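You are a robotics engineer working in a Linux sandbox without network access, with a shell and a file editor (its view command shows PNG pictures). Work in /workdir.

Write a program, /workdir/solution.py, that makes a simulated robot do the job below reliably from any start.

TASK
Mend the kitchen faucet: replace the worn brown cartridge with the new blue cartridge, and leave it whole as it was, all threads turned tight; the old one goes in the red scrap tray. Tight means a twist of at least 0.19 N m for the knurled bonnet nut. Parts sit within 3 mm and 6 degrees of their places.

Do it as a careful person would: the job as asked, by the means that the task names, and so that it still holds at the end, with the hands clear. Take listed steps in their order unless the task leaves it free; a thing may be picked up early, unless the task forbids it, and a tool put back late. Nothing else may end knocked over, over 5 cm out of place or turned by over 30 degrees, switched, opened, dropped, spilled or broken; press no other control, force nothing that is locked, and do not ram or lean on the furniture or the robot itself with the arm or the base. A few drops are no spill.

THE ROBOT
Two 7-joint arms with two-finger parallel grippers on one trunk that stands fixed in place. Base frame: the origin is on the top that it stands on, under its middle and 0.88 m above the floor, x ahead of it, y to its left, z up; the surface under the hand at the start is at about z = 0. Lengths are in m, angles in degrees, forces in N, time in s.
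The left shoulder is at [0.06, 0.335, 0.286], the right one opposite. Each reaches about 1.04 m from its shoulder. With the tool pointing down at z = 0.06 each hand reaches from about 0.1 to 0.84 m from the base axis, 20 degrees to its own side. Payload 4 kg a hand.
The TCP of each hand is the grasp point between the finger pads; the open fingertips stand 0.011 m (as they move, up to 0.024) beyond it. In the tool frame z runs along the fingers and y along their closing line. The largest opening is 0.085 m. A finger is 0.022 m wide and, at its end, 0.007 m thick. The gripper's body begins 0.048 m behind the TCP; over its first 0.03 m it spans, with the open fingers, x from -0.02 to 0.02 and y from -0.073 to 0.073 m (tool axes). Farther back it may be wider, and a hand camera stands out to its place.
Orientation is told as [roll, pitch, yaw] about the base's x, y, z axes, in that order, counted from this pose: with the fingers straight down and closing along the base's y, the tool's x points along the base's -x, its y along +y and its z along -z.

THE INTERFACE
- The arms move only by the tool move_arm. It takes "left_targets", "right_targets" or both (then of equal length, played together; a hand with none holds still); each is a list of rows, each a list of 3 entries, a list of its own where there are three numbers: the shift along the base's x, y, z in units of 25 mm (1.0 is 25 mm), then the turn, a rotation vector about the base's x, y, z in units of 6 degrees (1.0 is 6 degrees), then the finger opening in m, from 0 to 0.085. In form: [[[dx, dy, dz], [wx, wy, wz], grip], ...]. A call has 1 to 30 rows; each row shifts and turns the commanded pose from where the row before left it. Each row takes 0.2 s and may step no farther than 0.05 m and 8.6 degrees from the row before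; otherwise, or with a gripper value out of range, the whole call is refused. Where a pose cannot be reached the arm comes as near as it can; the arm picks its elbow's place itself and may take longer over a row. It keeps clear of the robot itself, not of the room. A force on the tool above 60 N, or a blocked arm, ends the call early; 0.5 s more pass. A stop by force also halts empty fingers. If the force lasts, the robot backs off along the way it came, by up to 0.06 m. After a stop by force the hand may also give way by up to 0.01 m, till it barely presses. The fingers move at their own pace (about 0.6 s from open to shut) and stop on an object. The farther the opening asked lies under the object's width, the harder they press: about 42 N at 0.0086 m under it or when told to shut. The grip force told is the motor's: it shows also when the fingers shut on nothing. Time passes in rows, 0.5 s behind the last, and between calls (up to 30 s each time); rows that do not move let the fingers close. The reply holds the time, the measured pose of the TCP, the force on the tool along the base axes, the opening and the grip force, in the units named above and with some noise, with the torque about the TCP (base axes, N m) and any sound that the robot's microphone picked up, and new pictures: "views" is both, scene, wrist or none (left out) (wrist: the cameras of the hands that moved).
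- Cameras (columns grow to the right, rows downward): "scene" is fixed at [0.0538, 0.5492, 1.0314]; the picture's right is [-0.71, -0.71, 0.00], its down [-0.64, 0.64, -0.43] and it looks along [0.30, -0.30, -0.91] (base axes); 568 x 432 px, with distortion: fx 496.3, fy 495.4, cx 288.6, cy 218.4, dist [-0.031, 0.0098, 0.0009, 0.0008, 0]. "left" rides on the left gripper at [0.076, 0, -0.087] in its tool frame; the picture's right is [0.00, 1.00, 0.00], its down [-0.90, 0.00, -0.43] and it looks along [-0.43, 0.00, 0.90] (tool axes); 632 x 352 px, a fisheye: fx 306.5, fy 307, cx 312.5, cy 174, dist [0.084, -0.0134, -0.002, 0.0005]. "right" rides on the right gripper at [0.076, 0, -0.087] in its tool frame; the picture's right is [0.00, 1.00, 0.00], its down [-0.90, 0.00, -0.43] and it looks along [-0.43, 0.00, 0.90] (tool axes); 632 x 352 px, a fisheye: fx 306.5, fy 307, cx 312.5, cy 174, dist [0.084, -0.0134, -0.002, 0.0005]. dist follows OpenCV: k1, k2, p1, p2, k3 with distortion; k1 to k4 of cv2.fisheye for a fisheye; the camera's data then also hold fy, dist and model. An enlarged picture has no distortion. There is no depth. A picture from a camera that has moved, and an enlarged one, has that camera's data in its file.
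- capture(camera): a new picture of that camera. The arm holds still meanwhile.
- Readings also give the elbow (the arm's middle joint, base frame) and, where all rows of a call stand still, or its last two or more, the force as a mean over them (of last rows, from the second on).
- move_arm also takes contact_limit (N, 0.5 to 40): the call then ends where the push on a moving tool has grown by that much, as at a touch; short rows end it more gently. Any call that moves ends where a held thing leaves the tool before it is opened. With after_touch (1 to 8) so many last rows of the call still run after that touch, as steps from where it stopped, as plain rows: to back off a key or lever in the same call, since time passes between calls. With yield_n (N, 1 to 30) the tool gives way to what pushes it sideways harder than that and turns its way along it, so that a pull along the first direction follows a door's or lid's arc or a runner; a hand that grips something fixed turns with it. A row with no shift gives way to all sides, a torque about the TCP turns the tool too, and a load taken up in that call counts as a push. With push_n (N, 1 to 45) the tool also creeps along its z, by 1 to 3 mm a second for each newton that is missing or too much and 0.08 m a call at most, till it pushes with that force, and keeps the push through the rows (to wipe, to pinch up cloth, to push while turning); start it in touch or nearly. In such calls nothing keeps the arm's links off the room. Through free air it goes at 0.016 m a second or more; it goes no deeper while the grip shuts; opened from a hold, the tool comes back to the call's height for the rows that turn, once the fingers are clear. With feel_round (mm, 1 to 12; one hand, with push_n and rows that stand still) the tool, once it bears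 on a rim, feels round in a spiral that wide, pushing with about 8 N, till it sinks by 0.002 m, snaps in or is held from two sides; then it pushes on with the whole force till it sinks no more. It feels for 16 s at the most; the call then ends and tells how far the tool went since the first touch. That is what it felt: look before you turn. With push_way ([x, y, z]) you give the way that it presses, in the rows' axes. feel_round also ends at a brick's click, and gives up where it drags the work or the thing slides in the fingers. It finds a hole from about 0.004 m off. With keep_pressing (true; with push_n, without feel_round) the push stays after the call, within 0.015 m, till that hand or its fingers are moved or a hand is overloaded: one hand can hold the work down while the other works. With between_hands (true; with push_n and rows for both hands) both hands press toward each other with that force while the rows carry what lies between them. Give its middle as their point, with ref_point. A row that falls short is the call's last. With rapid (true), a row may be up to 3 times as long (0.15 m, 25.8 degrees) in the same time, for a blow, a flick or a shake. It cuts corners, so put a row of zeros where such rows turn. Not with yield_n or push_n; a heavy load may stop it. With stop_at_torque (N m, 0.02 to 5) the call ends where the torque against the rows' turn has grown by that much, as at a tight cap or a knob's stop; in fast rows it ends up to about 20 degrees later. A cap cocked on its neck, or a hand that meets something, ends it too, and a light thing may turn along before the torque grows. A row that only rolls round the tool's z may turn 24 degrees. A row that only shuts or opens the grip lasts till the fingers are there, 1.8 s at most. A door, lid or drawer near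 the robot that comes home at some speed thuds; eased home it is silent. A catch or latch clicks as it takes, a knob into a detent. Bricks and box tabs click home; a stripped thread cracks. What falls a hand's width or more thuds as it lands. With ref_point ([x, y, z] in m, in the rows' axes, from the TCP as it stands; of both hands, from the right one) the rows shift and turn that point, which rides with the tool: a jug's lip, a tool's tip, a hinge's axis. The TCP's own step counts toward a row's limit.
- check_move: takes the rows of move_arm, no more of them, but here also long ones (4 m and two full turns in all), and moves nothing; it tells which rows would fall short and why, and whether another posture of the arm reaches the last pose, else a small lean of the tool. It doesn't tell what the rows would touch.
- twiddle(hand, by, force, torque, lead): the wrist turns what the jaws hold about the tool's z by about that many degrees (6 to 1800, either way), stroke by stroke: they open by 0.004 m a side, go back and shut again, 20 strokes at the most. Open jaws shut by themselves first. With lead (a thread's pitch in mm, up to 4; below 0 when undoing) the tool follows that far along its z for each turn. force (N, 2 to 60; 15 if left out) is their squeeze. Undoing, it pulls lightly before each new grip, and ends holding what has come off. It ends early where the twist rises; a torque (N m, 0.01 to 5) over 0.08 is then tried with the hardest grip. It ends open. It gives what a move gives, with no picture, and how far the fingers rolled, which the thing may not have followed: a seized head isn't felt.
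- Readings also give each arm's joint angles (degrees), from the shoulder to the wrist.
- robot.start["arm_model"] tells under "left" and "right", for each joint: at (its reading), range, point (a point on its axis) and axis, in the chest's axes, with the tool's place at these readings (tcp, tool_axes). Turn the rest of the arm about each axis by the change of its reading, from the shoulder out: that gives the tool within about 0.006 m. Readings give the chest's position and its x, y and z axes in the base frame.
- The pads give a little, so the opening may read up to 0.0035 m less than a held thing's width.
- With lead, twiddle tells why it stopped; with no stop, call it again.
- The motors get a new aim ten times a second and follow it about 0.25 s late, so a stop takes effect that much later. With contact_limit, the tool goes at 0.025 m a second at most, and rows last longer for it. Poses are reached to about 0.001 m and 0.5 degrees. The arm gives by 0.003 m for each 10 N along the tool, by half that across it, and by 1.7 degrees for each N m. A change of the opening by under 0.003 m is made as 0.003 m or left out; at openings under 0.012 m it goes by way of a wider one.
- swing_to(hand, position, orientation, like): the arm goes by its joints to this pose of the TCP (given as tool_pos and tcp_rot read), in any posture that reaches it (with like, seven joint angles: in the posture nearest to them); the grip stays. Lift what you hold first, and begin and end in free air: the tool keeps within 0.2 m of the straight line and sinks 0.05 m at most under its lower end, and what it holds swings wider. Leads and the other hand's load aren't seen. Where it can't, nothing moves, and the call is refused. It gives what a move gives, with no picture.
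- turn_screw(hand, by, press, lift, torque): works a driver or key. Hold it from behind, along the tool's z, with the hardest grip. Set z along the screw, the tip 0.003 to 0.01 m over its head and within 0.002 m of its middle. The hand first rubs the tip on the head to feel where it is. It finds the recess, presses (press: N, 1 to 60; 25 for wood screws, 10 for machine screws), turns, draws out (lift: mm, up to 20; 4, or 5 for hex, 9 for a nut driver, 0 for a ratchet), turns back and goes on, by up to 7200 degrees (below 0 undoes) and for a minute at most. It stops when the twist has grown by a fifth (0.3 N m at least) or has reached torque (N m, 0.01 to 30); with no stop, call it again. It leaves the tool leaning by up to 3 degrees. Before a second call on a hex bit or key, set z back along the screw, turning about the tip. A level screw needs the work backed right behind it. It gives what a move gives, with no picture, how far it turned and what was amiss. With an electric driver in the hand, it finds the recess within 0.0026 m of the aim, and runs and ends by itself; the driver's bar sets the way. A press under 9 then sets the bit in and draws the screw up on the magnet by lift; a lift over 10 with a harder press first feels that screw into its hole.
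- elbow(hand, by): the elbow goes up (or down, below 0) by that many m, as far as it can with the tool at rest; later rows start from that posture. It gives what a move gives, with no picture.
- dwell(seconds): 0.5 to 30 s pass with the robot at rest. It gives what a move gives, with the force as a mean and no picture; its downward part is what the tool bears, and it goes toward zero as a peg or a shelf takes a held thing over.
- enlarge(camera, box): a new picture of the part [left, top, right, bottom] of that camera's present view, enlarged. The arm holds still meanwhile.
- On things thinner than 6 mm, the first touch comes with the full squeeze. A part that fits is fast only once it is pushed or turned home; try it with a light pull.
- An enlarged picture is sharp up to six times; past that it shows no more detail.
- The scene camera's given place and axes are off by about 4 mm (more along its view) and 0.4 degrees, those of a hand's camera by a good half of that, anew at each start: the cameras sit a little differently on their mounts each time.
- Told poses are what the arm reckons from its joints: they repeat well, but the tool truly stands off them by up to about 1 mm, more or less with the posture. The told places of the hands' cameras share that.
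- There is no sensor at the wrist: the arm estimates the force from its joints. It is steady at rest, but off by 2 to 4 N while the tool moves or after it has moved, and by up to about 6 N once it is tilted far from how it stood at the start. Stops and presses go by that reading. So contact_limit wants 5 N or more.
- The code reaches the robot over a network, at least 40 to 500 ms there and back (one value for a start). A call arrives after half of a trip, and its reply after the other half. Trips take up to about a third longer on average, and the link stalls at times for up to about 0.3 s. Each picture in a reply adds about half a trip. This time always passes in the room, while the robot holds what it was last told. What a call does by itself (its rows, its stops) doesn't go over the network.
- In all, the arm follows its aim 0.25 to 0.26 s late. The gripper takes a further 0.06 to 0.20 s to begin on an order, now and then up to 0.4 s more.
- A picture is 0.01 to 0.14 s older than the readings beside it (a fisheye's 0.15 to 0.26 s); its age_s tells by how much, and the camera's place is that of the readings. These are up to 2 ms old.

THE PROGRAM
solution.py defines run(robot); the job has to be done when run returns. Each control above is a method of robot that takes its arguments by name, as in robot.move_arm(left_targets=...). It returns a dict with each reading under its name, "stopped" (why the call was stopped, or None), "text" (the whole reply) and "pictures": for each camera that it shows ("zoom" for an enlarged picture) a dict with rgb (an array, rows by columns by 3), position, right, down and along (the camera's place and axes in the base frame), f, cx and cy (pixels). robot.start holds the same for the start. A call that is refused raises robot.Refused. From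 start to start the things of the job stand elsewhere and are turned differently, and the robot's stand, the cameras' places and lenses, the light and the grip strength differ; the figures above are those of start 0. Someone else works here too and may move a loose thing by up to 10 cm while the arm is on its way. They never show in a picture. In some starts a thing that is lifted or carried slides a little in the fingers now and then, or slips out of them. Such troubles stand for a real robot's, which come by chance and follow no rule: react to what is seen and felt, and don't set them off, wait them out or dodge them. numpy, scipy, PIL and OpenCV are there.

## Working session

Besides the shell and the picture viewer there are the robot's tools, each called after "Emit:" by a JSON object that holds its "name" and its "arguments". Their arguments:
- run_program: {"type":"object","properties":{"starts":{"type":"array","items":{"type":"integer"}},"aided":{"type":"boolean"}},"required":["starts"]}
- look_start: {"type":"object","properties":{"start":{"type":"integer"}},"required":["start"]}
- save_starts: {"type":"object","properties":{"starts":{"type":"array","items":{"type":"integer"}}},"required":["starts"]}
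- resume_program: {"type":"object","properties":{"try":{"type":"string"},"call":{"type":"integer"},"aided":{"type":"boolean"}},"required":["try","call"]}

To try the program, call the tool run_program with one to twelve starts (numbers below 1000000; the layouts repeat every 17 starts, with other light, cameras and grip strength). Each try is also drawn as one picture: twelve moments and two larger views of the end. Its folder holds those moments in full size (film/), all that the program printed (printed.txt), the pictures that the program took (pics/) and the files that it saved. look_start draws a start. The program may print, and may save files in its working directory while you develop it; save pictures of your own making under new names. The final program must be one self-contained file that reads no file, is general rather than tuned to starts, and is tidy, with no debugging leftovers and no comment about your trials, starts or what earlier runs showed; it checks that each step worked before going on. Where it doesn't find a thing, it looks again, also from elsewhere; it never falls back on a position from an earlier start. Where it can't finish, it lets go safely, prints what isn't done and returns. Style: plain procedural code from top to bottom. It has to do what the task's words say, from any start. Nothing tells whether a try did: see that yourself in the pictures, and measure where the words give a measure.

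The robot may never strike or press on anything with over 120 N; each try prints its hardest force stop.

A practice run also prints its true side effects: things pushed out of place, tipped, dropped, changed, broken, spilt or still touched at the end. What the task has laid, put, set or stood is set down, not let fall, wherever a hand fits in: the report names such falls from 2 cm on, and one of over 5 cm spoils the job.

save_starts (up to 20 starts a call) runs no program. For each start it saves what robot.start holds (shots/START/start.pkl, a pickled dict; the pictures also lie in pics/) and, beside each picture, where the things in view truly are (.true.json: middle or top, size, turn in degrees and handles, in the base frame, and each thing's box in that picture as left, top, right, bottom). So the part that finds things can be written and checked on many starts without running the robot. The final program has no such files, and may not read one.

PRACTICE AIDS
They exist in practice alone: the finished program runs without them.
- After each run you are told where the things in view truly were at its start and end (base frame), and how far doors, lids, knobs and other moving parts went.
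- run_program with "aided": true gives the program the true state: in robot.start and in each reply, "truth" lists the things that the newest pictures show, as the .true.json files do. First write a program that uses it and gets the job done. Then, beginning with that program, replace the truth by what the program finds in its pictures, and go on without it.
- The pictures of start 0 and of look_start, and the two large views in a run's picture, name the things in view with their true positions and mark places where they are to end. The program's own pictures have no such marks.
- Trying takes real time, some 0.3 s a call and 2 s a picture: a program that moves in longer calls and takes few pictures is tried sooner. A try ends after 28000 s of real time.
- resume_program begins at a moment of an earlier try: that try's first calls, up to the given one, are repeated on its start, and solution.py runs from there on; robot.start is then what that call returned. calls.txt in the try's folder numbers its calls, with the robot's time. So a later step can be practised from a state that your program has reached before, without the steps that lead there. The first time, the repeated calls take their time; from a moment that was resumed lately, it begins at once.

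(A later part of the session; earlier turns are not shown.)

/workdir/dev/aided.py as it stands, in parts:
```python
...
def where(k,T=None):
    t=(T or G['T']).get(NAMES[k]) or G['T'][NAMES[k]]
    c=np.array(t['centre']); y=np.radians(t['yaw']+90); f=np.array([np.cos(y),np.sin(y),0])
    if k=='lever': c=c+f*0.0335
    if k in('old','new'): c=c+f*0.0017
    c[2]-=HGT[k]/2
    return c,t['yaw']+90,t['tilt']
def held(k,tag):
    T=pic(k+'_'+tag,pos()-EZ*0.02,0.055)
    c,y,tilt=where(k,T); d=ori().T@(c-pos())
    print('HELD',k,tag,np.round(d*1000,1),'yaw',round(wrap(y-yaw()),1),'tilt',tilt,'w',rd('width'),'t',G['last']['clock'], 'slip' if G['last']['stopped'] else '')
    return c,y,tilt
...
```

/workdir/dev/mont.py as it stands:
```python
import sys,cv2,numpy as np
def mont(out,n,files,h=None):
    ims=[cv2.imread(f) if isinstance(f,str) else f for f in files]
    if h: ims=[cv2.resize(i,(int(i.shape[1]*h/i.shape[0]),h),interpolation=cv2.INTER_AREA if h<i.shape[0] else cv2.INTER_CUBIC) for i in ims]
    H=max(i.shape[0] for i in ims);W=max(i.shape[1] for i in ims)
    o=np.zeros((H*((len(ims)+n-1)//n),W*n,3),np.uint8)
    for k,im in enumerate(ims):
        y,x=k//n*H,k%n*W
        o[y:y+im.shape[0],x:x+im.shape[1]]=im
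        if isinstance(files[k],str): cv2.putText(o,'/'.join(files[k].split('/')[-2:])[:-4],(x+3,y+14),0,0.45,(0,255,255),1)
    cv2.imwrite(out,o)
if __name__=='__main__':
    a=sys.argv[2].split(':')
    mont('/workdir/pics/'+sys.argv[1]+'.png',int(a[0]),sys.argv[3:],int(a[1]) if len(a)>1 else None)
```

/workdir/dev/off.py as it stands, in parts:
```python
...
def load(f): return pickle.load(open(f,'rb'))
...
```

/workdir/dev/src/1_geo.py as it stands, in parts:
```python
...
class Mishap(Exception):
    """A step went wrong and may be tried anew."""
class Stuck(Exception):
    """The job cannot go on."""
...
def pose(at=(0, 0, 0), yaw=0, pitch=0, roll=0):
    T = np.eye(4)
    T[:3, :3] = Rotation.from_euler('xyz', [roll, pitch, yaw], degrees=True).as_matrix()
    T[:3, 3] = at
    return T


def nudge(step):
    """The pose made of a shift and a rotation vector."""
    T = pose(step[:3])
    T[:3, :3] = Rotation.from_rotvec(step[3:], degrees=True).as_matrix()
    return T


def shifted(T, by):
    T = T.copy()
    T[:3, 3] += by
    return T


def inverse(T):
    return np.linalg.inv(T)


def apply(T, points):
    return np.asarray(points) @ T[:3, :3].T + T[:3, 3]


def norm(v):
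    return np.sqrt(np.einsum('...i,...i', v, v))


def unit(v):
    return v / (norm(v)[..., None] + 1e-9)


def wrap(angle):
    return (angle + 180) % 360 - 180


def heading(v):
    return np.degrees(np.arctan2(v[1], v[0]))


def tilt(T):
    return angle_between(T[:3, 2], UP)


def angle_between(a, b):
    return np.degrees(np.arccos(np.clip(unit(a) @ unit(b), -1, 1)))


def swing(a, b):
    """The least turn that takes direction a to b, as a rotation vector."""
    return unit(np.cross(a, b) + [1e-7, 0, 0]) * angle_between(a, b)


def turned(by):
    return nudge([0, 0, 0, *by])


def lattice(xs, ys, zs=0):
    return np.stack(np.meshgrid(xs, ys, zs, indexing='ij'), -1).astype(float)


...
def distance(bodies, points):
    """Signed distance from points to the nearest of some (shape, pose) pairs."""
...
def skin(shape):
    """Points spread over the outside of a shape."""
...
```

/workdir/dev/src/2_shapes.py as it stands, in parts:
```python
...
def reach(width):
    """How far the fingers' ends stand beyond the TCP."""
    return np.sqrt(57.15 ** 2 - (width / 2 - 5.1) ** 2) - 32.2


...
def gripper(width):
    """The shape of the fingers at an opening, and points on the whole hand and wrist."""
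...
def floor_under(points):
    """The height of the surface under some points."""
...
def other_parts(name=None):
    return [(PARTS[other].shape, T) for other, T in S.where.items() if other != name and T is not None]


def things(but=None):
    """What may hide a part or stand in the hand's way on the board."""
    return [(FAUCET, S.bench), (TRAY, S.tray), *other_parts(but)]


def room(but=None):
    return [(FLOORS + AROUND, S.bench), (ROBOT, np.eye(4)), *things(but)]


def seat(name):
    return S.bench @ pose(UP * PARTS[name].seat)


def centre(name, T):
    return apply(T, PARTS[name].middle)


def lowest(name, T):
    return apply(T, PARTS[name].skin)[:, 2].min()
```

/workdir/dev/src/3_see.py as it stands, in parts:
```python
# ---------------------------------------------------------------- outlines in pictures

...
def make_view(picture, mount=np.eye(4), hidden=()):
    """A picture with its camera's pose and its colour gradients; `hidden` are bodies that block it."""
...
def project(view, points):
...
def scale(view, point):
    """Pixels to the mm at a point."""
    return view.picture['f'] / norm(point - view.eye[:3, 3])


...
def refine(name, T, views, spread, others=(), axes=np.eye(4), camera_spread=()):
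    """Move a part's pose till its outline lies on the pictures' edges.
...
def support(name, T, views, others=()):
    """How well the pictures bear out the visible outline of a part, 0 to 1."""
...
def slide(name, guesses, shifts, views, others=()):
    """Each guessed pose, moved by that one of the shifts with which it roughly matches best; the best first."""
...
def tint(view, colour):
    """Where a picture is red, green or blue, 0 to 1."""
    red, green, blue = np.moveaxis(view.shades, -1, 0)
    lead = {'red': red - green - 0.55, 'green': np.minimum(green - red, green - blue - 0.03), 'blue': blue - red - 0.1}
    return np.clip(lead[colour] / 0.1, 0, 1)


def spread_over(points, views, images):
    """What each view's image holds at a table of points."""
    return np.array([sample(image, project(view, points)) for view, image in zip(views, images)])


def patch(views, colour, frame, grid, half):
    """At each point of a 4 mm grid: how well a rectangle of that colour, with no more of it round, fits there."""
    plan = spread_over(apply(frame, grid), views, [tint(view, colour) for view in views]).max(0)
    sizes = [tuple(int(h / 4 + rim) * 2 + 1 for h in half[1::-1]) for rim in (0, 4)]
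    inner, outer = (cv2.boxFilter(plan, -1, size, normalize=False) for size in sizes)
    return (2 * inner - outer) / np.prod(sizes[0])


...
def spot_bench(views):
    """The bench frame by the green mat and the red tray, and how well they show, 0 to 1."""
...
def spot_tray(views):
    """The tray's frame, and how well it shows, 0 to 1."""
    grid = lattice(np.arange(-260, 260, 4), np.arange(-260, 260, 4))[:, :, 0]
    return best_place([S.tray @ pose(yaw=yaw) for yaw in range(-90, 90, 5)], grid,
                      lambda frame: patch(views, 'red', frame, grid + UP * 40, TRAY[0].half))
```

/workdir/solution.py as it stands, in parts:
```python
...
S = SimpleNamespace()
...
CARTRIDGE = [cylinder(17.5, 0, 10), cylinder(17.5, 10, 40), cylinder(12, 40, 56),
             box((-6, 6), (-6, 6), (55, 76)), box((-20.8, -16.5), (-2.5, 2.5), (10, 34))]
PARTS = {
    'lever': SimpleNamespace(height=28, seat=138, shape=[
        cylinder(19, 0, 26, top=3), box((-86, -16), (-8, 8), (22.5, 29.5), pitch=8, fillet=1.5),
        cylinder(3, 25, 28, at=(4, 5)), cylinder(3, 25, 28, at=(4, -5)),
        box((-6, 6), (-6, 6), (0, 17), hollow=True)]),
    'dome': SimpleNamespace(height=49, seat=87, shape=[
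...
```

View /workdir/pics/a.png

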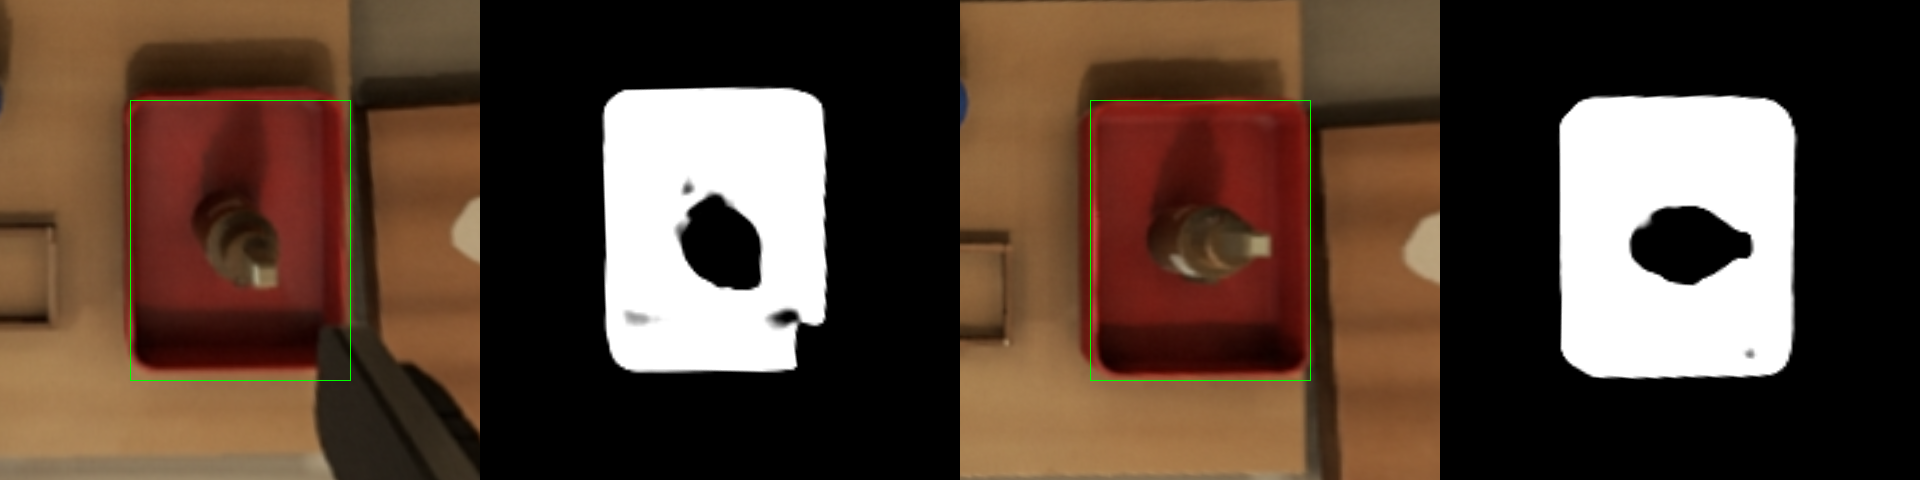

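```bash
cd /workdir/dev/src; sed -i 's/for rim in (0, 4)/for rim in (0, 8)/' 3_see.py
cat > 4_arm.py <<'E'
# ---------------------------------------------------------------- the arm

MARGIN = 12
SHORTEST_SPAN = 252


def read(what):
    return S.reading[f'{S.hand}_{what}']


def opening():
    return 1000 * read('width')


def hand_pose():
    """The hand's frame: at the TCP, x toward the camera, y along the closing line, z up the arm."""
    roll, pitch, yaw = read('tcp_rot')
    return pose(np.multiply(read('tool_pos'), 1000), yaw, pitch, roll) @ pose(yaw=180)


def held_pose():
    return hand_pose() @ S.held.inside


def split(T):
    """An orientation as a yaw and the lean that follows it."""
    lean = swing(UP, T[:3, 2])
    return heading((turned(-lean) @ T)[:, 0]), lean


def posture(T):
    """With the elbow up and the hand at T: the span from shoulder to wrist, the wrist's bend and its roll."""
    out = apply(T, UP * WRIST) - SHOULDERS[S.hand]
    span, way = norm(out), unit(out)
    along = (UPPER_ARM ** 2 - FOREARM ** 2 + span ** 2) / (2 * span)
    elbow = way * along + unit(UP - way * way[2]) * np.sqrt(max(UPPER_ARM ** 2 - along ** 2, 0))
    forearm, ahead = unit(out - elbow), unit(out * [1, 1, 0])
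    steadied = forearm + ahead * max(0.35 - forearm @ ahead, 0)
    return span, angle_between(forearm, -T[:3, 2]), -heading(steadied @ T[:3, :3])


def reachable(T):
    span, bend, roll = posture(T)
    return SHORTEST_SPAN < span < 715 and bend < 110 and abs(roll) < 145


def clearance(T, width, bodies, load=None):
    """How near the hand at T, with what it carries, comes to some bodies."""
    points = gripper(round(width)).skin
    if load is not None:
        points = np.r_[points, apply(load.inside, PARTS[load.name].skin)]
    return distance(bodies, apply(T, points)).min()


def play(steps, still=2, **options):
    """Move by steps of shift and turn, then stand still. Tells whether one of the options ended it."""
    rows = [[(np.array(step[:3]) / 25).tolist(), (np.array(step[3:]) / 6).tolist(), S.grip / 1000]
            for step in [*steps, *np.zeros((still, 6))]]
    for first in range(0, len(rows), 30):
        S.reading = S.robot.move_arm(**{f'{S.hand}_targets': rows[first:first + 30]}, **options)
        if S.held and opening() < S.held.width - 6:
            name, S.held = S.held.name, None
            raise Mishap(f'the {PARTS[name].title} slipped out of the fingers')
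        if S.reading['stopped'] and not options:
            raise Mishap(S.reading['stopped'])
        if S.reading['stopped']:
            return True
    return False


def steps_through(poses, stride):
    steps, last = [], hand_pose()
    for T in poses:
        shift = T[:3, 3] - last[:3, 3]
        turn = Rotation.from_matrix(T[:3, :3] @ last[:3, :3].T).as_rotvec(degrees=True)
        count = int(max(norm(shift) / stride, norm(turn) / 8.2)) + 1
        steps += [np.r_[shift, turn] / count] * count
        last = T
    return steps


def off_by(T):
    """How far the hand is from a pose, a degree counting as a mm."""
    change = inverse(T) @ hand_pose()
    return max(norm(change[:3, 3]), np.degrees(Rotation.from_matrix(change[:3, :3]).magnitude()))


def go(T, stride=25, **options):
    return play(steps_through([T], stride), **options)


def settle(T, tolerance=0.35):
    for _ in range(2):
        if off_by(T) > tolerance:
            go(T)
    if off_by(T) > 4:
        raise Mishap('the hand cannot get to where it should')


def fingers(width):
    S.grip = float(np.clip(width, 0, 85))
    play([], still=1)


def straight_line(start, roll, goal):
    """Poses from start to goal, turning the way that the wrist's roll allows, and the roll at the end."""
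    (yaw, lean), (last_yaw, last_lean) = split(start), split(goal)
    first = np.r_[start[:3, 3], lean, yaw]
    lines = []
    for turn in wrap(last_yaw - yaw) + np.array([0, -360, 360]):
        change = np.r_[goal[:3, 3] - start[:3, 3], last_lean - lean, turn]
        count = int(max(norm(change[:3]) / 24, norm(change[3:]) / 8)) + 2
        line = [nudge(key[:6]) @ pose(yaw=key[6]) for key in np.linspace(first, first + change, count)]
        rolls = [posture(T)[2] for T in line]
        lines.append((line, roll + wrap(np.diff(rolls)).sum()))
    return min(lines, key=lambda entry: abs(entry[1]))


def route(goals):
    """A low, free way through some poses, or None."""
    bodies, line = room(), [hand_pose()]
    roll = read('joint angles')[6] * (-1 if S.hand == 'left' else 1)
    for goal in goals:
        leg, roll = straight_line(line[-1], roll, goal)
        line += leg[1:]
    lifts = np.zeros(len(line))
    for i, T in enumerate(line):
        while True:
            raised = shifted(T, UP * lifts[i])
            lacking = max(MARGIN - clearance(raised, opening(), bodies, S.held), SHORTEST_SPAN - posture(raised)[0])
            if lacking <= 0:
                break
            lifts[i] += lacking + 3
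            if lifts[i] > 330:
                return None
    levels = np.array([T[2, 3] for T in line])
    heights = levels + lifts
    for i in np.flatnonzero(lifts):
        heights[max(i - 1, 0):i + 2] = np.maximum(heights[max(i - 1, 0):i + 2], levels[i] + lifts[i])
    heights = np.minimum(np.maximum.accumulate(heights), np.maximum.accumulate(heights[::-1])[::-1])
    way = [shifted(T, UP * rise) for T, rise in zip(line, heights - levels)]
    free = all(clearance(T, opening(), bodies, S.held) > 3 for T in way)
    return [*way, goals[-1]] if free else None


def travel(goal, tolerance=2):
    way = route([goal]) or route([S.bench @ pose((-20, 0, 280)), goal])
    if way is None:
        raise Mishap('there is no free way for the hand')
    play(steps_through(way, 30))
    settle(goal, tolerance)


def free_for_travel(T, width, bodies, load=None):
    return reachable(T) and clearance(T, width, bodies, load) > MARGIN


def park(hand, yaw):
    """Move a hand out to its own side, for a bench that is turned by `yaw`."""
    S.hand, S.grip = hand, 85
    here, shoulder = hand_pose(), SHOULDERS[hand]
    place = apply(pose(shoulder, yaw), (220, 120 * np.sign(shoulder[1]), 135))
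    turn = heading(place - shoulder) - heading(here[:3, 3] - shoulder)
    go(shifted(pose(yaw=turn) @ shifted(here, -here[:3, 3]), place), 35)


E
cat > 5_find.py <<'E'
# ---------------------------------------------------------------- looking for things

SURE = 0.55
RESTING = (2, 2, 1, 0.5, 0.5, 3)
ANYHOW = (5, 5, 5, 12, 12, 12)


def look(point=None, radius=55):
    """A picture by the hand's camera: all of it, or enlarged round a point."""
    if point is None:
        picture = S.robot.capture(camera=S.hand)['pictures'][S.hand]
    else:
        camera = SimpleNamespace(picture=S.lens, eye=hand_pose() @ S.camera)
        size = np.subtract(S.lens['rgb'].shape[1::-1], 1)
        half = int(np.clip(radius * scale(camera, point), 53, size[1] / 2))
        middle = np.clip(project(camera, point), half, size - half).astype(int)
        frame = np.r_[middle - half, middle + half].tolist()
        picture = S.robot.enlarge(camera=S.hand, box=frame)['pictures']['zoom']
    return make_view(picture, S.mount, [(gripper(round(opening())).shape, hand_pose())])


def aim(point, yaw, pitch, height):
    """The hand's pose, at a height, from which its camera looks straight at a point."""
    T = pose(yaw=heading(S.bench[:, 0]) + yaw, pitch=pitch)
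    eye = T @ S.camera
    back = (height + eye[2, 3] - point[2]) / eye[2, 2]
    return shifted(T, point + back * eye[:3, 2] - eye[:3, 3])


def look_round(point, radius):
    """Enlarged pictures of a point from three sides."""
    bodies = room()
    options = [aim(point, yaw, pitch, height) for height in (max(point[2] + 130, 220), 300)
               for pitch in (0, -15, -30) for yaw in (0, -60, 60, -115, 115)]
    sights = []
    for T in options:
        sight = (T @ S.camera)[:3, 3] - point
        ray = point + np.outer(np.linspace(0.15, 1, 30), sight)
        if free_for_travel(T, 85, bodies) and distance([(AROUND, S.bench)], ray).min() > 0:
            sights.append((T, sight))
    chosen = sights[:1]
    while 0 < len(chosen) < 3:
        chosen.append(max(sights, key=lambda one: min(angle_between(one[1], other[1]) for other in chosen)))
    views = []
    for T, _ in sorted(chosen, key=lambda one: posture(one[0])[2]):
        travel(T)
        views.append(look(point, radius))
    return views


def survey():
    """Wide pictures of the whole board, always from the same poses."""
    fingers(85)
    views = []
    for y, yaw in ((-250, 0), (0, 0), (250, 0), (150, -90), (-120, 90)):
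        travel(S.bench @ pose((-30, y, 310), yaw, -10), 0.5)
        views.append(look())
    return views


def blot(view, bodies, image):
    """Clear an image where some bodies are."""
    for shape, T in bodies:
        hull = cv2.convexHull(project(view, apply(T, skin(shape))).astype(np.int32))
        cv2.fillConvexPoly(image, hull, 0)
        cv2.polylines(image, [hull], True, 0, 5)
    return image


def changes(view, before):
    """Where a picture differs from an earlier one from the same pose, 0 to 1."""
    now = view.shades - np.median(view.shades - before.shades, axis=(0, 1)).astype(np.float32)
    near = np.ones((3, 3), np.uint8)
    beyond = np.maximum(now - cv2.dilate(before.shades, near), cv2.erode(before.shades, near) - now)
    return np.clip((beyond.max(-1) - 0.08) / 0.3, 0, 1)


def likely_places(name, views):
    """Where a survey shows something blue, for the new cartridge, or else something that was not there."""
    grid = apply(S.bench, lattice(np.arange(-330, 260, 4), np.arange(-600, 600, 4))[:, :, 0])
    grid[..., 2] = floor_under(grid) + 15
    known = other_parts(name) + ([] if name == 'new' else S.first_parts)
    counts = [blot(view, known, np.ones(view.shades.shape[:2], np.float32)) for view in views]
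    signs = [count * (tint(view, 'blue') if name == 'new' else changes(view, before))
             for view, before, count in zip(views, S.first_views, counts)]
    heat = spread_over(grid, views, signs).sum(0) / (spread_over(grid, views, counts).sum(0) + 1)
    heat = cv2.GaussianBlur(heat, (0, 0), 3)
    for _ in range(5):
        place = grid.reshape(-1, 3)[heat.argmax()]
        if heat.max() > 0.02:
            yield place
        heat[norm(grid - place) < 50] = 0


def looks_blue(name, T, views):
    body = apply(T, [[[0, 0, z] for z in range(12, 40, 2)]])
    return spread_over(body, views, [tint(view, 'blue') for view in views]).mean() > 0.25


def best_fit(name, guesses, views, spread, axes=np.eye(4)):
    """The best supported of the poses that some guesses lead to, and its support."""
    others = things(name)
    fits = [refine(name, T, views, spread, others, axes) for T in guesses]
    return max(((T, support(name, T, views, others)) for T in fits), key=lambda fit: fit[1])


def find_rib(name, T, views):
    """A cartridge's pose with the right turn about its own axis."""
    spins = [T @ pose(yaw=spin) for spin in range(0, 360, 6)]
    marks = np.array([support(name, spun, views) for spun in spins]).reshape(4, -1)
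    return best_fit(name, spins[marks.sum(0).argmax()::marks.shape[1]], views, (1, 1, 1, 2, 2, 5), T)


def identify(name, point, views):
    """The pose of a part that lies anyhow near a point or sits on the faucet, and its support."""
    part, others = PARTS[name], things(name)
    shifts = lattice(np.arange(-36, 37, 3), np.arange(-36, 37, 3), (0, 8)).reshape(-1, 3)
    shifts[:, 2] += floor_under(point + shifts) - floor_under(point)
    guesses = []
    for up in (UP, *part.rests):
        yaws = range(0, 360, 10) if name == 'lever' or abs(up[2]) < 1 else [0]
        lying = [S.bench @ pose(yaw=yaw) @ turned(swing(up, UP)) for yaw in yaws]
        lying = [shifted(T, [*(point - centre(name, T))[:2], floor_under(point) - lowest(name, T)]) for T in lying]
        guesses += slide(name, lying, shifts, views, others)[:3]
    if norm(point[:2] - S.bench[:2, 3]) < 40:
        leans = [(0, 0, 0)] + [(12 * np.cos(way), 12 * np.sin(way), 0) for way in np.arange(6) * np.pi / 3]
        perched = [seat(name) @ turned(lean) for lean in leans]
        shifts = lattice(np.arange(-9, 10, 3), np.arange(-9, 10, 3), np.arange(0, 70, 3)).reshape(-1, 3)
        guesses += [seat(name), *slide(name, perched, shifts, views, others)[:3]]
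    T, _ = best_fit(name, guesses, views, ANYHOW)
    if part.shape is not CARTRIDGE:
        return best_fit(name, [T], views, ANYHOW)
    T, mark = find_rib(name, T, views)
    return T, mark * (looks_blue(name, T, views) == (name == 'new'))


def inspect(name, point):
    """Look for a part at a point; tells whether it is there."""
    views = look_round(point, 95)
    if views:
        T, mark = identify(name, point, views)
        if mark > SURE:
            S.where[name] = T
    return S.where[name] is not None


def locate(name):
    """The pose of a part, which is looked for if it is not known."""
    if S.where[name] is not None:
        return S.where[name]
    fingers(85)
    hint = S.hints.pop(name, None)
    if hint is not None and inspect(name, hint):
        return S.where[name]
    for _ in range(2):
        for place in [*likely_places(name, survey()), centre(name, seat(name))]:
            if inspect(name, place):
                return S.where[name]
    raise Stuck(f'the {PARTS[name].title} is nowhere to be seen')


def confirm(name, T, spread=RESTING):
    """See from where the hand is that a part is at T, and return its exact pose."""
    S.where[name] = None
    view = look(centre(name, T))
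    found, mark = best_fit(name, [T], [view], spread)
    if mark < SURE or norm(centre(name, found) - centre(name, T)) > 6:
        raise Mishap(f'the {PARTS[name].title} is not where it was')
    S.where[name] = found
    return found


def check_hold():
    """See how the part sits between the fingers; it may have slid."""
    name, T, hand = S.held.name, held_pose(), hand_pose()
    views = [look(centre(name, T))]
    shifts = lattice(np.arange(-10, 11, 2), 0, np.arange(-16, 7, 2)).reshape(-1, 3) @ hand[:3, :3].T
    pads = hand @ pose(UP * (8 - reach(S.held.width)))
    swung = [pads @ pose(pitch=pitch) @ inverse(pads) @ T for pitch in range(-32, 33, 8)]
    found, mark = best_fit(name, [T], views, (2, 1, 2, 0.5, 2, 2), hand)
    slid, slid_mark = best_fit(name, slide(name, swung, shifts, views)[:3], views, (2, 1, 2, 0.5, 5, 2), hand)
    if slid_mark > mark + 0.05:
        found, mark = slid, slid_mark
    if mark > 0.4:
        S.held.inside = inverse(hand) @ found


def find_bench():
    """Find the job board, choose the arm that works there, and move the other one away."""
    pictures = S.robot.start['pictures']
    mark, S.bench = spot_bench([make_view(picture) for picture in pictures.values()])
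    if mark < 0.4:
        for hand in SHOULDERS:
            park(hand, 0)
        mark, S.bench = spot_bench([make_view(S.robot.capture(camera=name)['pictures'][name]) for name in pictures])
    if mark < 0.25:
        raise Stuck('the job board is nowhere to be seen')
    worker, idle = ('left', 'right') if S.bench[1, 3] > 0 else ('right', 'left')
    park(idle, heading(S.bench[:, 0]))
    S.hand, S.lens = worker, pictures[worker]
    reading, S.reading = S.reading, S.robot.start
    S.camera = inverse(hand_pose()) @ make_view(S.lens).eye
    S.reading = reading
    under_shelf = apply(inverse(S.bench), hand_pose()[:3, 3])[0]
    go(shifted(hand_pose(), -max(under_shelf, 0) * S.bench[:3, 0]))
    S.tray = S.bench @ pose((*TRAY_PLACE, 0))
    S.where.update({name: seat(name) for name in ('lever', 'dome')})


def find_faucet():
    """Set the bench frame on the faucet's axis by the lever, and learn how the camera sits on the hand."""
    travel(S.bench @ pose((-30, 0, 310), 0, -10))
    S.bench = spot_bench([look()])[1]
    views = look_round(centre('lever', seat('lever')), 95)
    shifts = lattice(np.arange(-30, 31, 2), np.arange(-30, 31, 2)).reshape(-1, 3)
    guesses = slide('lever', [seat('lever') @ pose(yaw=yaw) for yaw in range(-12, 13, 4)], shifts, views)
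    lever, mark = best_fit('lever', guesses[:3], views, (4, 4, 2, 0, 0, 4))
    if mark < 0.3:
        raise Stuck('the faucet is not found')
    views = []
    for yaw, height in ((110, 290), (110, 205), (0, 205), (-110, 205), (-110, 290), (0, 290)):
        travel(pose((*lever[:2, 3], height), heading(lever[:, 0]) + yaw))
        views.append(look(centre('lever', lever), 45))
    for _ in range(2):
        lever = refine('lever', lever, views, (3, 3, 1, 0, 0, 3), camera_spread=(2, 2, 2, 0.3, 0.3, 0.3))
    if support('lever', lever, views) < SURE:
        raise Stuck('the faucet cannot be made out')
    S.bench = pose((*lever[:2, 3], 0), heading(lever[:, 0]))
    S.where.update({name: seat(name) for name in PARTS if name != 'new'})


def find_tray(views):
    """Update the tray's place; tells how far off it was."""
    mark, found = spot_tray(views)
    if mark < 0.4:
        raise Mishap('the tray is not in sight')
    moved, S.tray = norm(found[:3, 3] - S.tray[:3, 3]), found
    return moved


E
cat > 6_move.py <<'E'
# ---------------------------------------------------------------- taking and setting down

BACK_OFF = pose(UP * 55)


def grasps(name, T):
    """Ways to grip a part at T. `inside` is the part's pose in the hand; a `straight` grasp is one to fit it by."""
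    part = PARTS[name]
    first_spin = heading(T[2]) if tilt(T) > 20 and name != 'lever' else 0
    lines = [(width, pose(UP * height, first_spin + spin), 4 * i)
             for i, (width, height) in enumerate(part.bands) for spin in range(0, 360, 15)]
    lines += [(width, frame @ pose(yaw=flip), 10) for width, frame in part.flats for flip in (0, 180)]
    for width, line, cost in lines:
        if abs((T @ line)[2, 1]) < 0.3:
            for lean in range(-180, 180, 15):
                grip = line @ pose(pitch=lean) @ pose(UP * (reach(width) - 8))
                hand = T @ grip
                if tilt(hand) < 62 and reachable(hand):
                    awkward = abs(wrap(split(hand)[0] - heading(S.bench[:, 0])))
                    yield SimpleNamespace(name=name, width=width, inside=inverse(grip), straight=cost == lean == 0,
                                          cost=cost + tilt(hand) ** 2 / 100 + awkward / 30 + 30 * abs(hand[2, 1]))


def jaws_for(grasp, T):
    """The opening with which the hand can come to a part at T for this grasp, or None."""
    hand, itself, bodies = T @ inverse(grasp.inside), [(PARTS[grasp.name].shape, T)], room(grasp.name)
    if clearance(hand, grasp.width, itself) < -0.6:
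        return None
    for width in (grasp.width + 18, grasp.width + 8):
        way = [hand @ pose(UP * back) for back in (0, 12, 30)]
        if (all(clearance(at, width, bodies) > 0.8 and clearance(at, width, itself) > 2.5 for at in way)
                and free_for_travel(hand @ BACK_OFF, width, bodies)):
            return width
    return None


def landings(grasp):
    """How a held part may be let go on a flat floor: (cost, its orientation, the gap under it, ends upright)."""
    name, arm = grasp.name, grasp.inside[2, :3]
    toward_arm = unit(swing(UP, arm))
    slants = (0, 8) if PARTS[name].shape is CARTRIDGE else (0, 12, 24)
    ups = [(turned(toward_arm * slant)[:3, 2], 1.5 * slant, True) for slant in slants if slant <= tilt(grasp.inside)]
    sides = PARTS[name].rests[:2] if name == 'lever' else [arm * [1, 1, 0]]
    ups += [(unit(side), 150, False) for side in sides if norm(side) > 0.1]
    for up, cost, upright in ups:
        lean = angle_between(up, arm)
        if lean < 68:
            T = turned(swing(up, UP))
            hand = apply(T @ inverse(grasp.inside), gripper(round(grasp.width + 8)).skin)
            gap = max(lowest(name, T) + 1 - hand[:, 2].min(), 0)
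            if gap < 12:
                yield cost + lean ** 2 / 100 + 4 * gap, T, gap, upright


def targets(grasp, orientation, gap, upright):
    """Free poses to set a held part down in, the handiest first."""
    name, bodies = grasp.name, room(grasp.name)
    if name == 'old' and upright:
        frame, wish, spots = S.tray, (0, 0), lattice((-20, 0, 20), (-10, 0, 10))
    else:
        frame, wish, spots = S.bench, PARTS[name].aside, lattice(np.arange(-95, 76, 15), np.arange(165, 316, 15))
    spots = spots.reshape(-1, 3)
    spots = apply(frame, spots[np.argsort(norm(spots[:, :2] - wish))])
    facing = heading(S.bench[:, 0]) - split(orientation @ inverse(grasp.inside))[0]
    for spot in spots[distance(other_parts(name), spots + UP * 25) > 35]:
        for yaw in sorted(range(-165, 181, 15), key=abs):
            T = pose(yaw=facing + yaw) @ orientation
            T = shifted(T, [*(spot - centre(name, T))[:2], floor_under(spot) + gap - lowest(name, T)])
            hand, points = T @ inverse(grasp.inside), apply(T, PARTS[name].skin)
            if (reachable(hand) and distance(other_parts(name), points).min() > 22
                    and distance(bodies, points).min() > -0.5
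                    and clearance(hand, grasp.width + 8, bodies) > 0.5
                    and free_for_travel(shifted(hand, UP * 25), grasp.width, bodies, grasp)
                    and free_for_travel(hand @ BACK_OFF, grasp.width + 8, bodies)):
                yield T
                break


def fitting_pose(grasp, height):
    """The hand's pose that holds a part on the faucet's axis, a height above its seat."""
    T = shifted(seat(grasp.name), UP * height)
    if not PARTS[grasp.name].keyed:
        T = T @ pose(yaw=-split(inverse(grasp.inside))[0])
    return T @ inverse(grasp.inside)


def plan(name, T, to_fit, may_tumble=True):
    """A grasp for a part at T with its opening, and how to set it down (None: on the faucet); or None."""
    options = []
    for grasp in grasps(name, T):
        if to_fit and grasp.straight and reachable(fitting_pose(grasp, 0)):
            options.append((grasp.cost - 100 + abs(posture(fitting_pose(grasp, 0))[2]) / 20, grasp, None))
        options += [(grasp.cost + cost, grasp, landing) for cost, *landing in landings(grasp)
                    if may_tumble or landing[2]]
    jaws, tries = {}, 0
    for _, grasp, landing in sorted(options, key=lambda option: option[0]):
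        if id(grasp) not in jaws:
            jaws[id(grasp)] = jaws_for(grasp, T)
        if jaws[id(grasp)] is None:
            continue
        if landing is None:
            return grasp, jaws[id(grasp)], None
        target = next(targets(grasp, *landing), None)
        if target is not None and (landing[2] or plan(name, shifted(target, -UP * landing[1]), False, False)):
            return grasp, jaws[id(grasp)], landing
        tries += 1
        if tries > 12:
            break
    return None


def come_to(grasp, width):
    """Bring the open fingers round a part, seeing to the last that it is still there."""
    name = grasp.name
    fingers(width)
    travel(S.where[name] @ inverse(grasp.inside) @ BACK_OFF)
    hand = confirm(name, S.where[name]) @ inverse(grasp.inside)
    go(hand @ pose(UP * 45))
    if go(hand, 5, contact_limit=10) and off_by(hand) > 2.5:
        S.where[name] = None
        go(hand @ BACK_OFF)
        raise Mishap('the fingers met something')
    try:
        confirm(name, S.where[name])
    except Mishap:
        go(hand @ BACK_OFF)
        raise


def take(grasp):
    """Shut the fingers on the part between them and lift it a little."""
    name = grasp.name
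    T, S.where[name] = S.where[name], None
    fingers(0)
    if abs(opening() - grasp.width) > 5:
        fingers(grasp.width + 18)
        go(hand_pose() @ BACK_OFF)
        raise Mishap(f'the fingers did not get the {PARTS[name].title}')
    inside = inverse(hand_pose()) @ T
    inside[1, 3] = grasp.inside[1, 3]
    S.held = SimpleNamespace(name=name, width=grasp.width, inside=inside)
    go(shifted(hand_pose(), UP * 20), 4)
    check_hold()


def let_go():
    """Open the fingers, draw back, and return the pose in which the part was left."""
    T, width, hand = held_pose(), S.held.width, hand_pose()
    name, S.held = S.held.name, None
    roomy = clearance(hand, width + 16, room(name)) > 0.5
    fingers(width + (16 if roomy else 8))
    go(hand @ BACK_OFF, 12)
    S.hints[name] = centre(name, T)
    return T


def set_down(orientation, gap, upright):
    """Set the held part down on the mat, or the worn cartridge in the tray."""
    name = S.held.name
    for _ in range(3):
        target = next(targets(S.held, orientation, gap, upright), None)
        if target is None:
            raise Mishap(f'there is no room for the {PARTS[name].title}')
        travel(shifted(target, UP * 25) @ inverse(S.held.inside))
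        if name != 'old' or not upright or find_tray([look()]) < 25:
            break
    check_hold()
    hand = target @ inverse(S.held.inside)
    go(shifted(hand, UP * 15))
    go(shifted(hand, -UP * (0 if gap else 5)), 4, contact_limit=6)
    let_go()
    if upright and tilt(target) < 3:
        confirm(name, shifted(target, -UP * gap))
        del S.hints[name]


def shift_part(name, to_fit):
    """One step toward the faucet or away from it: take a part and fit it, turn it over or set it down."""
    chosen = plan(name, S.where[name], to_fit)
    if chosen is None:
        raise Stuck(f'the {PARTS[name].title} lies where the hand cannot take it')
    grasp, width, landing = chosen
    come_to(grasp, width)
    take(grasp)
    if landing is None:
        insert()
    else:
        set_down(*landing)


E
cd /workdir; python3 -c "exec(open('dev/off.py').read())"
```

```text
(no output)
```

```bash
cd /workdir; sed -n '183,188p' runs/008_start2/calls.txt; cat > dev/e7.py <<'E'
import sys
def run(robot):
    out=sys.stdout; sys.stdout=open('log.txt','w')
    S.robot=robot; S.hand='left'; S.grip=0; S.reading=robot.start; S.held=None
    def show(tag):
        r=S.reading; ex=[l for l in r['text'].split('\n') if not l.startswith(('left_','right_','clock','chest','left joints'))]
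        print(tag,'t',r['clock'],'z',read('tool_pos')[2],'yaw %.1f'%split(hand_pose())[0],'F',read('contact_force'),'M',read('moment'),'w',read('width'),'j3',read('joint angles')[2],'j7',read('joint angles')[6],ex)
    def turn(deg,step=8,lead=1.5,**o):
        n=int(np.ceil(abs(deg)/step)); return play([[0,0,deg/360*lead/n,0,0,deg/n]]*n,**o)
    show('start'); fingers(62); show('open'); turn(100,lead=0); total=0; done=False
    for k in range(9):
        fingers(0); play([],3); show('grip')
        if k<4:
            st=turn(-200,still=0,stop_at_torque=0.3); show('stroke %s'%st); total+=200
            play([],4); show('rest')
        else:
            for i in range(13):
                turn(-15,step=5,still=4); total+=15; show('tot %d'%total)
                if abs(read('moment')[2])>2.2 or 'crack' in S.reading['text']: done=True; break
        fingers(62); play([],3); show('opened')
        if done: break
        turn(100-wrap(split(hand_pose())[0]+7),lead=0)
    go(shifted(hand_pose(),UP*100)); show('up')
    a=hand_pose(); go(shifted(a,(-230,0,-60))); print(hand_pose()[:3,3]-a[:3,3]); show('short')
    play([[10,0,10,0,0,0]]); print(hand_pose()[:3,3]-a[:3,3]); go(a); print(hand_pose()[:3,3]-a[:3,3]); go(a); print(hand_pose()[:3,3]-a[:3,3])
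    sys.stdout.close(); sys.stdout=out
E
cat dev/src/*.py dev/e7.py > solution.py
```

```text
183 307.3 s move_arm
184 307.4 s enlarge
185 311.2 s move_arm
186 311.3 s enlarge
187 377.0 s twiddle
188 377.1 s enlarge
```

Emit:
{"name": "resume_program", "arguments": {"try": "008_start2", "call": 186, "aided": true}}

```text
start 2: the program ran to its end; ended at 584 s after 125 calls; force stops 0; side effects: none; picture: runs/011_start2/film.png
truly, at the start (base frame, m): new blue cartridge middle [0.403, 0.186, 0.053], turned 49.0 degrees; dome cover middle [0.363, 0.348, 0.112], turned -97.0 degrees; lever handle middle [0.329, 0.352, 0.155], turned -97.0 degrees; red scrap tray top [0.319, 0.061, 0.019], turned -97.0 degrees; outlet tester middle [0.567, 0.07, 0.377], turned -97.0 degrees; moisture meter middle [0.644, 0.525, 0.373], turned 173.0 degrees; voltage pen middle [0.636, 0.425, 0.37], turned 173.0 degrees; tape measure middle [0.582, -0.062, 0.38], turned -117.0 degrees; sander switch middle [0.495, 0.003, 0.108], turned to -25.0 degrees (shut -25.0, open 25.0); laser measure middle [0.627, 0.325, 0.374], turned 173.0 degrees; voltage pen button middle [0.683, 0.419, 0.383], slid to -0.0 (shut 0.0, open 0.003); stud finder middle [0.664, 0.643, 0.376], turned 173.0 degrees; carpenters pencil middle [0.564, -0.171, 0.364], turned 176.0 degrees; laser measure button middle [0.643, 0.323, 0.391], slid to -0.0 (shut 0.0, open 0.003); line laser middle [0.612, 0.196, 0.408], turned 173.0 degrees; orbital sander middle [0.537, -0.016, 0.078], turned 83.0 degrees
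truly, at the end (base frame, m): new blue cartridge middle [0.362, 0.349, 0.117], turned -97.0 degrees; pressure ring middle [0.364, 0.349, 0.123], turned -96.0 degrees; dome cover middle [0.428, 0.532, 0.042], turned -97.0 degrees; knurled bonnet nut middle [0.363, 0.348, 0.111], turned -98.0 degrees; lever handle middle [0.405, 0.634, 0.035], turned -96.0 degrees; worn brown cartridge middle [0.317, 0.062, 0.057], turned -96.0 degrees; red scrap tray top [0.32, 0.061, 0.019], turned -97.0 degrees; faucet body middle [0.316, 0.354, 0.058], turned -97.0 degrees; faucet job board middle [0.353, 0.349, 0.015], turned -97.0 degrees; faucet leaflet middle [0.609, 0.343, 0.133], turned -97.0 degrees; laser measure middle [0.627, 0.325, 0.374], turned 173.0 degrees; laser measure button middle [0.643, 0.323, 0.391], slid to -0.0 (shut 0.0, open 0.003); voltage pen middle [0.636, 0.425, 0.37], turned 173.0 degrees; line laser middle [0.612, 0.196, 0.408], turned 173.0 degrees; red scrap tray middle [0.32, 0.061, 0.029], turned -97.0 degrees; voltage pen button middle [0.683, 0.419, 0.383], slid to -0.0 (shut 0.0, open 0.003)
truly, parts that move: sander switch turns from -25 (shut) to 25 (open) degrees: -25 at the start, -25 to -25 on the way, -25 at the end; voltage pen button slides from 0 (shut) to 3 (open) mm: -0 at the start, -0 to -0 on the way, -0 at the end; laser measure button slides from 0 (shut) to 3 (open) mm: -0 at the start, -0 to -0 on the way, -0 at the end; sander battery gauge button slides from 0 (shut) to 2 (open) mm: -0 at the start, -0 to -0 on the way, -0 at the end; sanding pad turns from 0 (shut) to 360 (open) degrees: -0 at the start, -0 to -0 on the way, -0 at the end
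```

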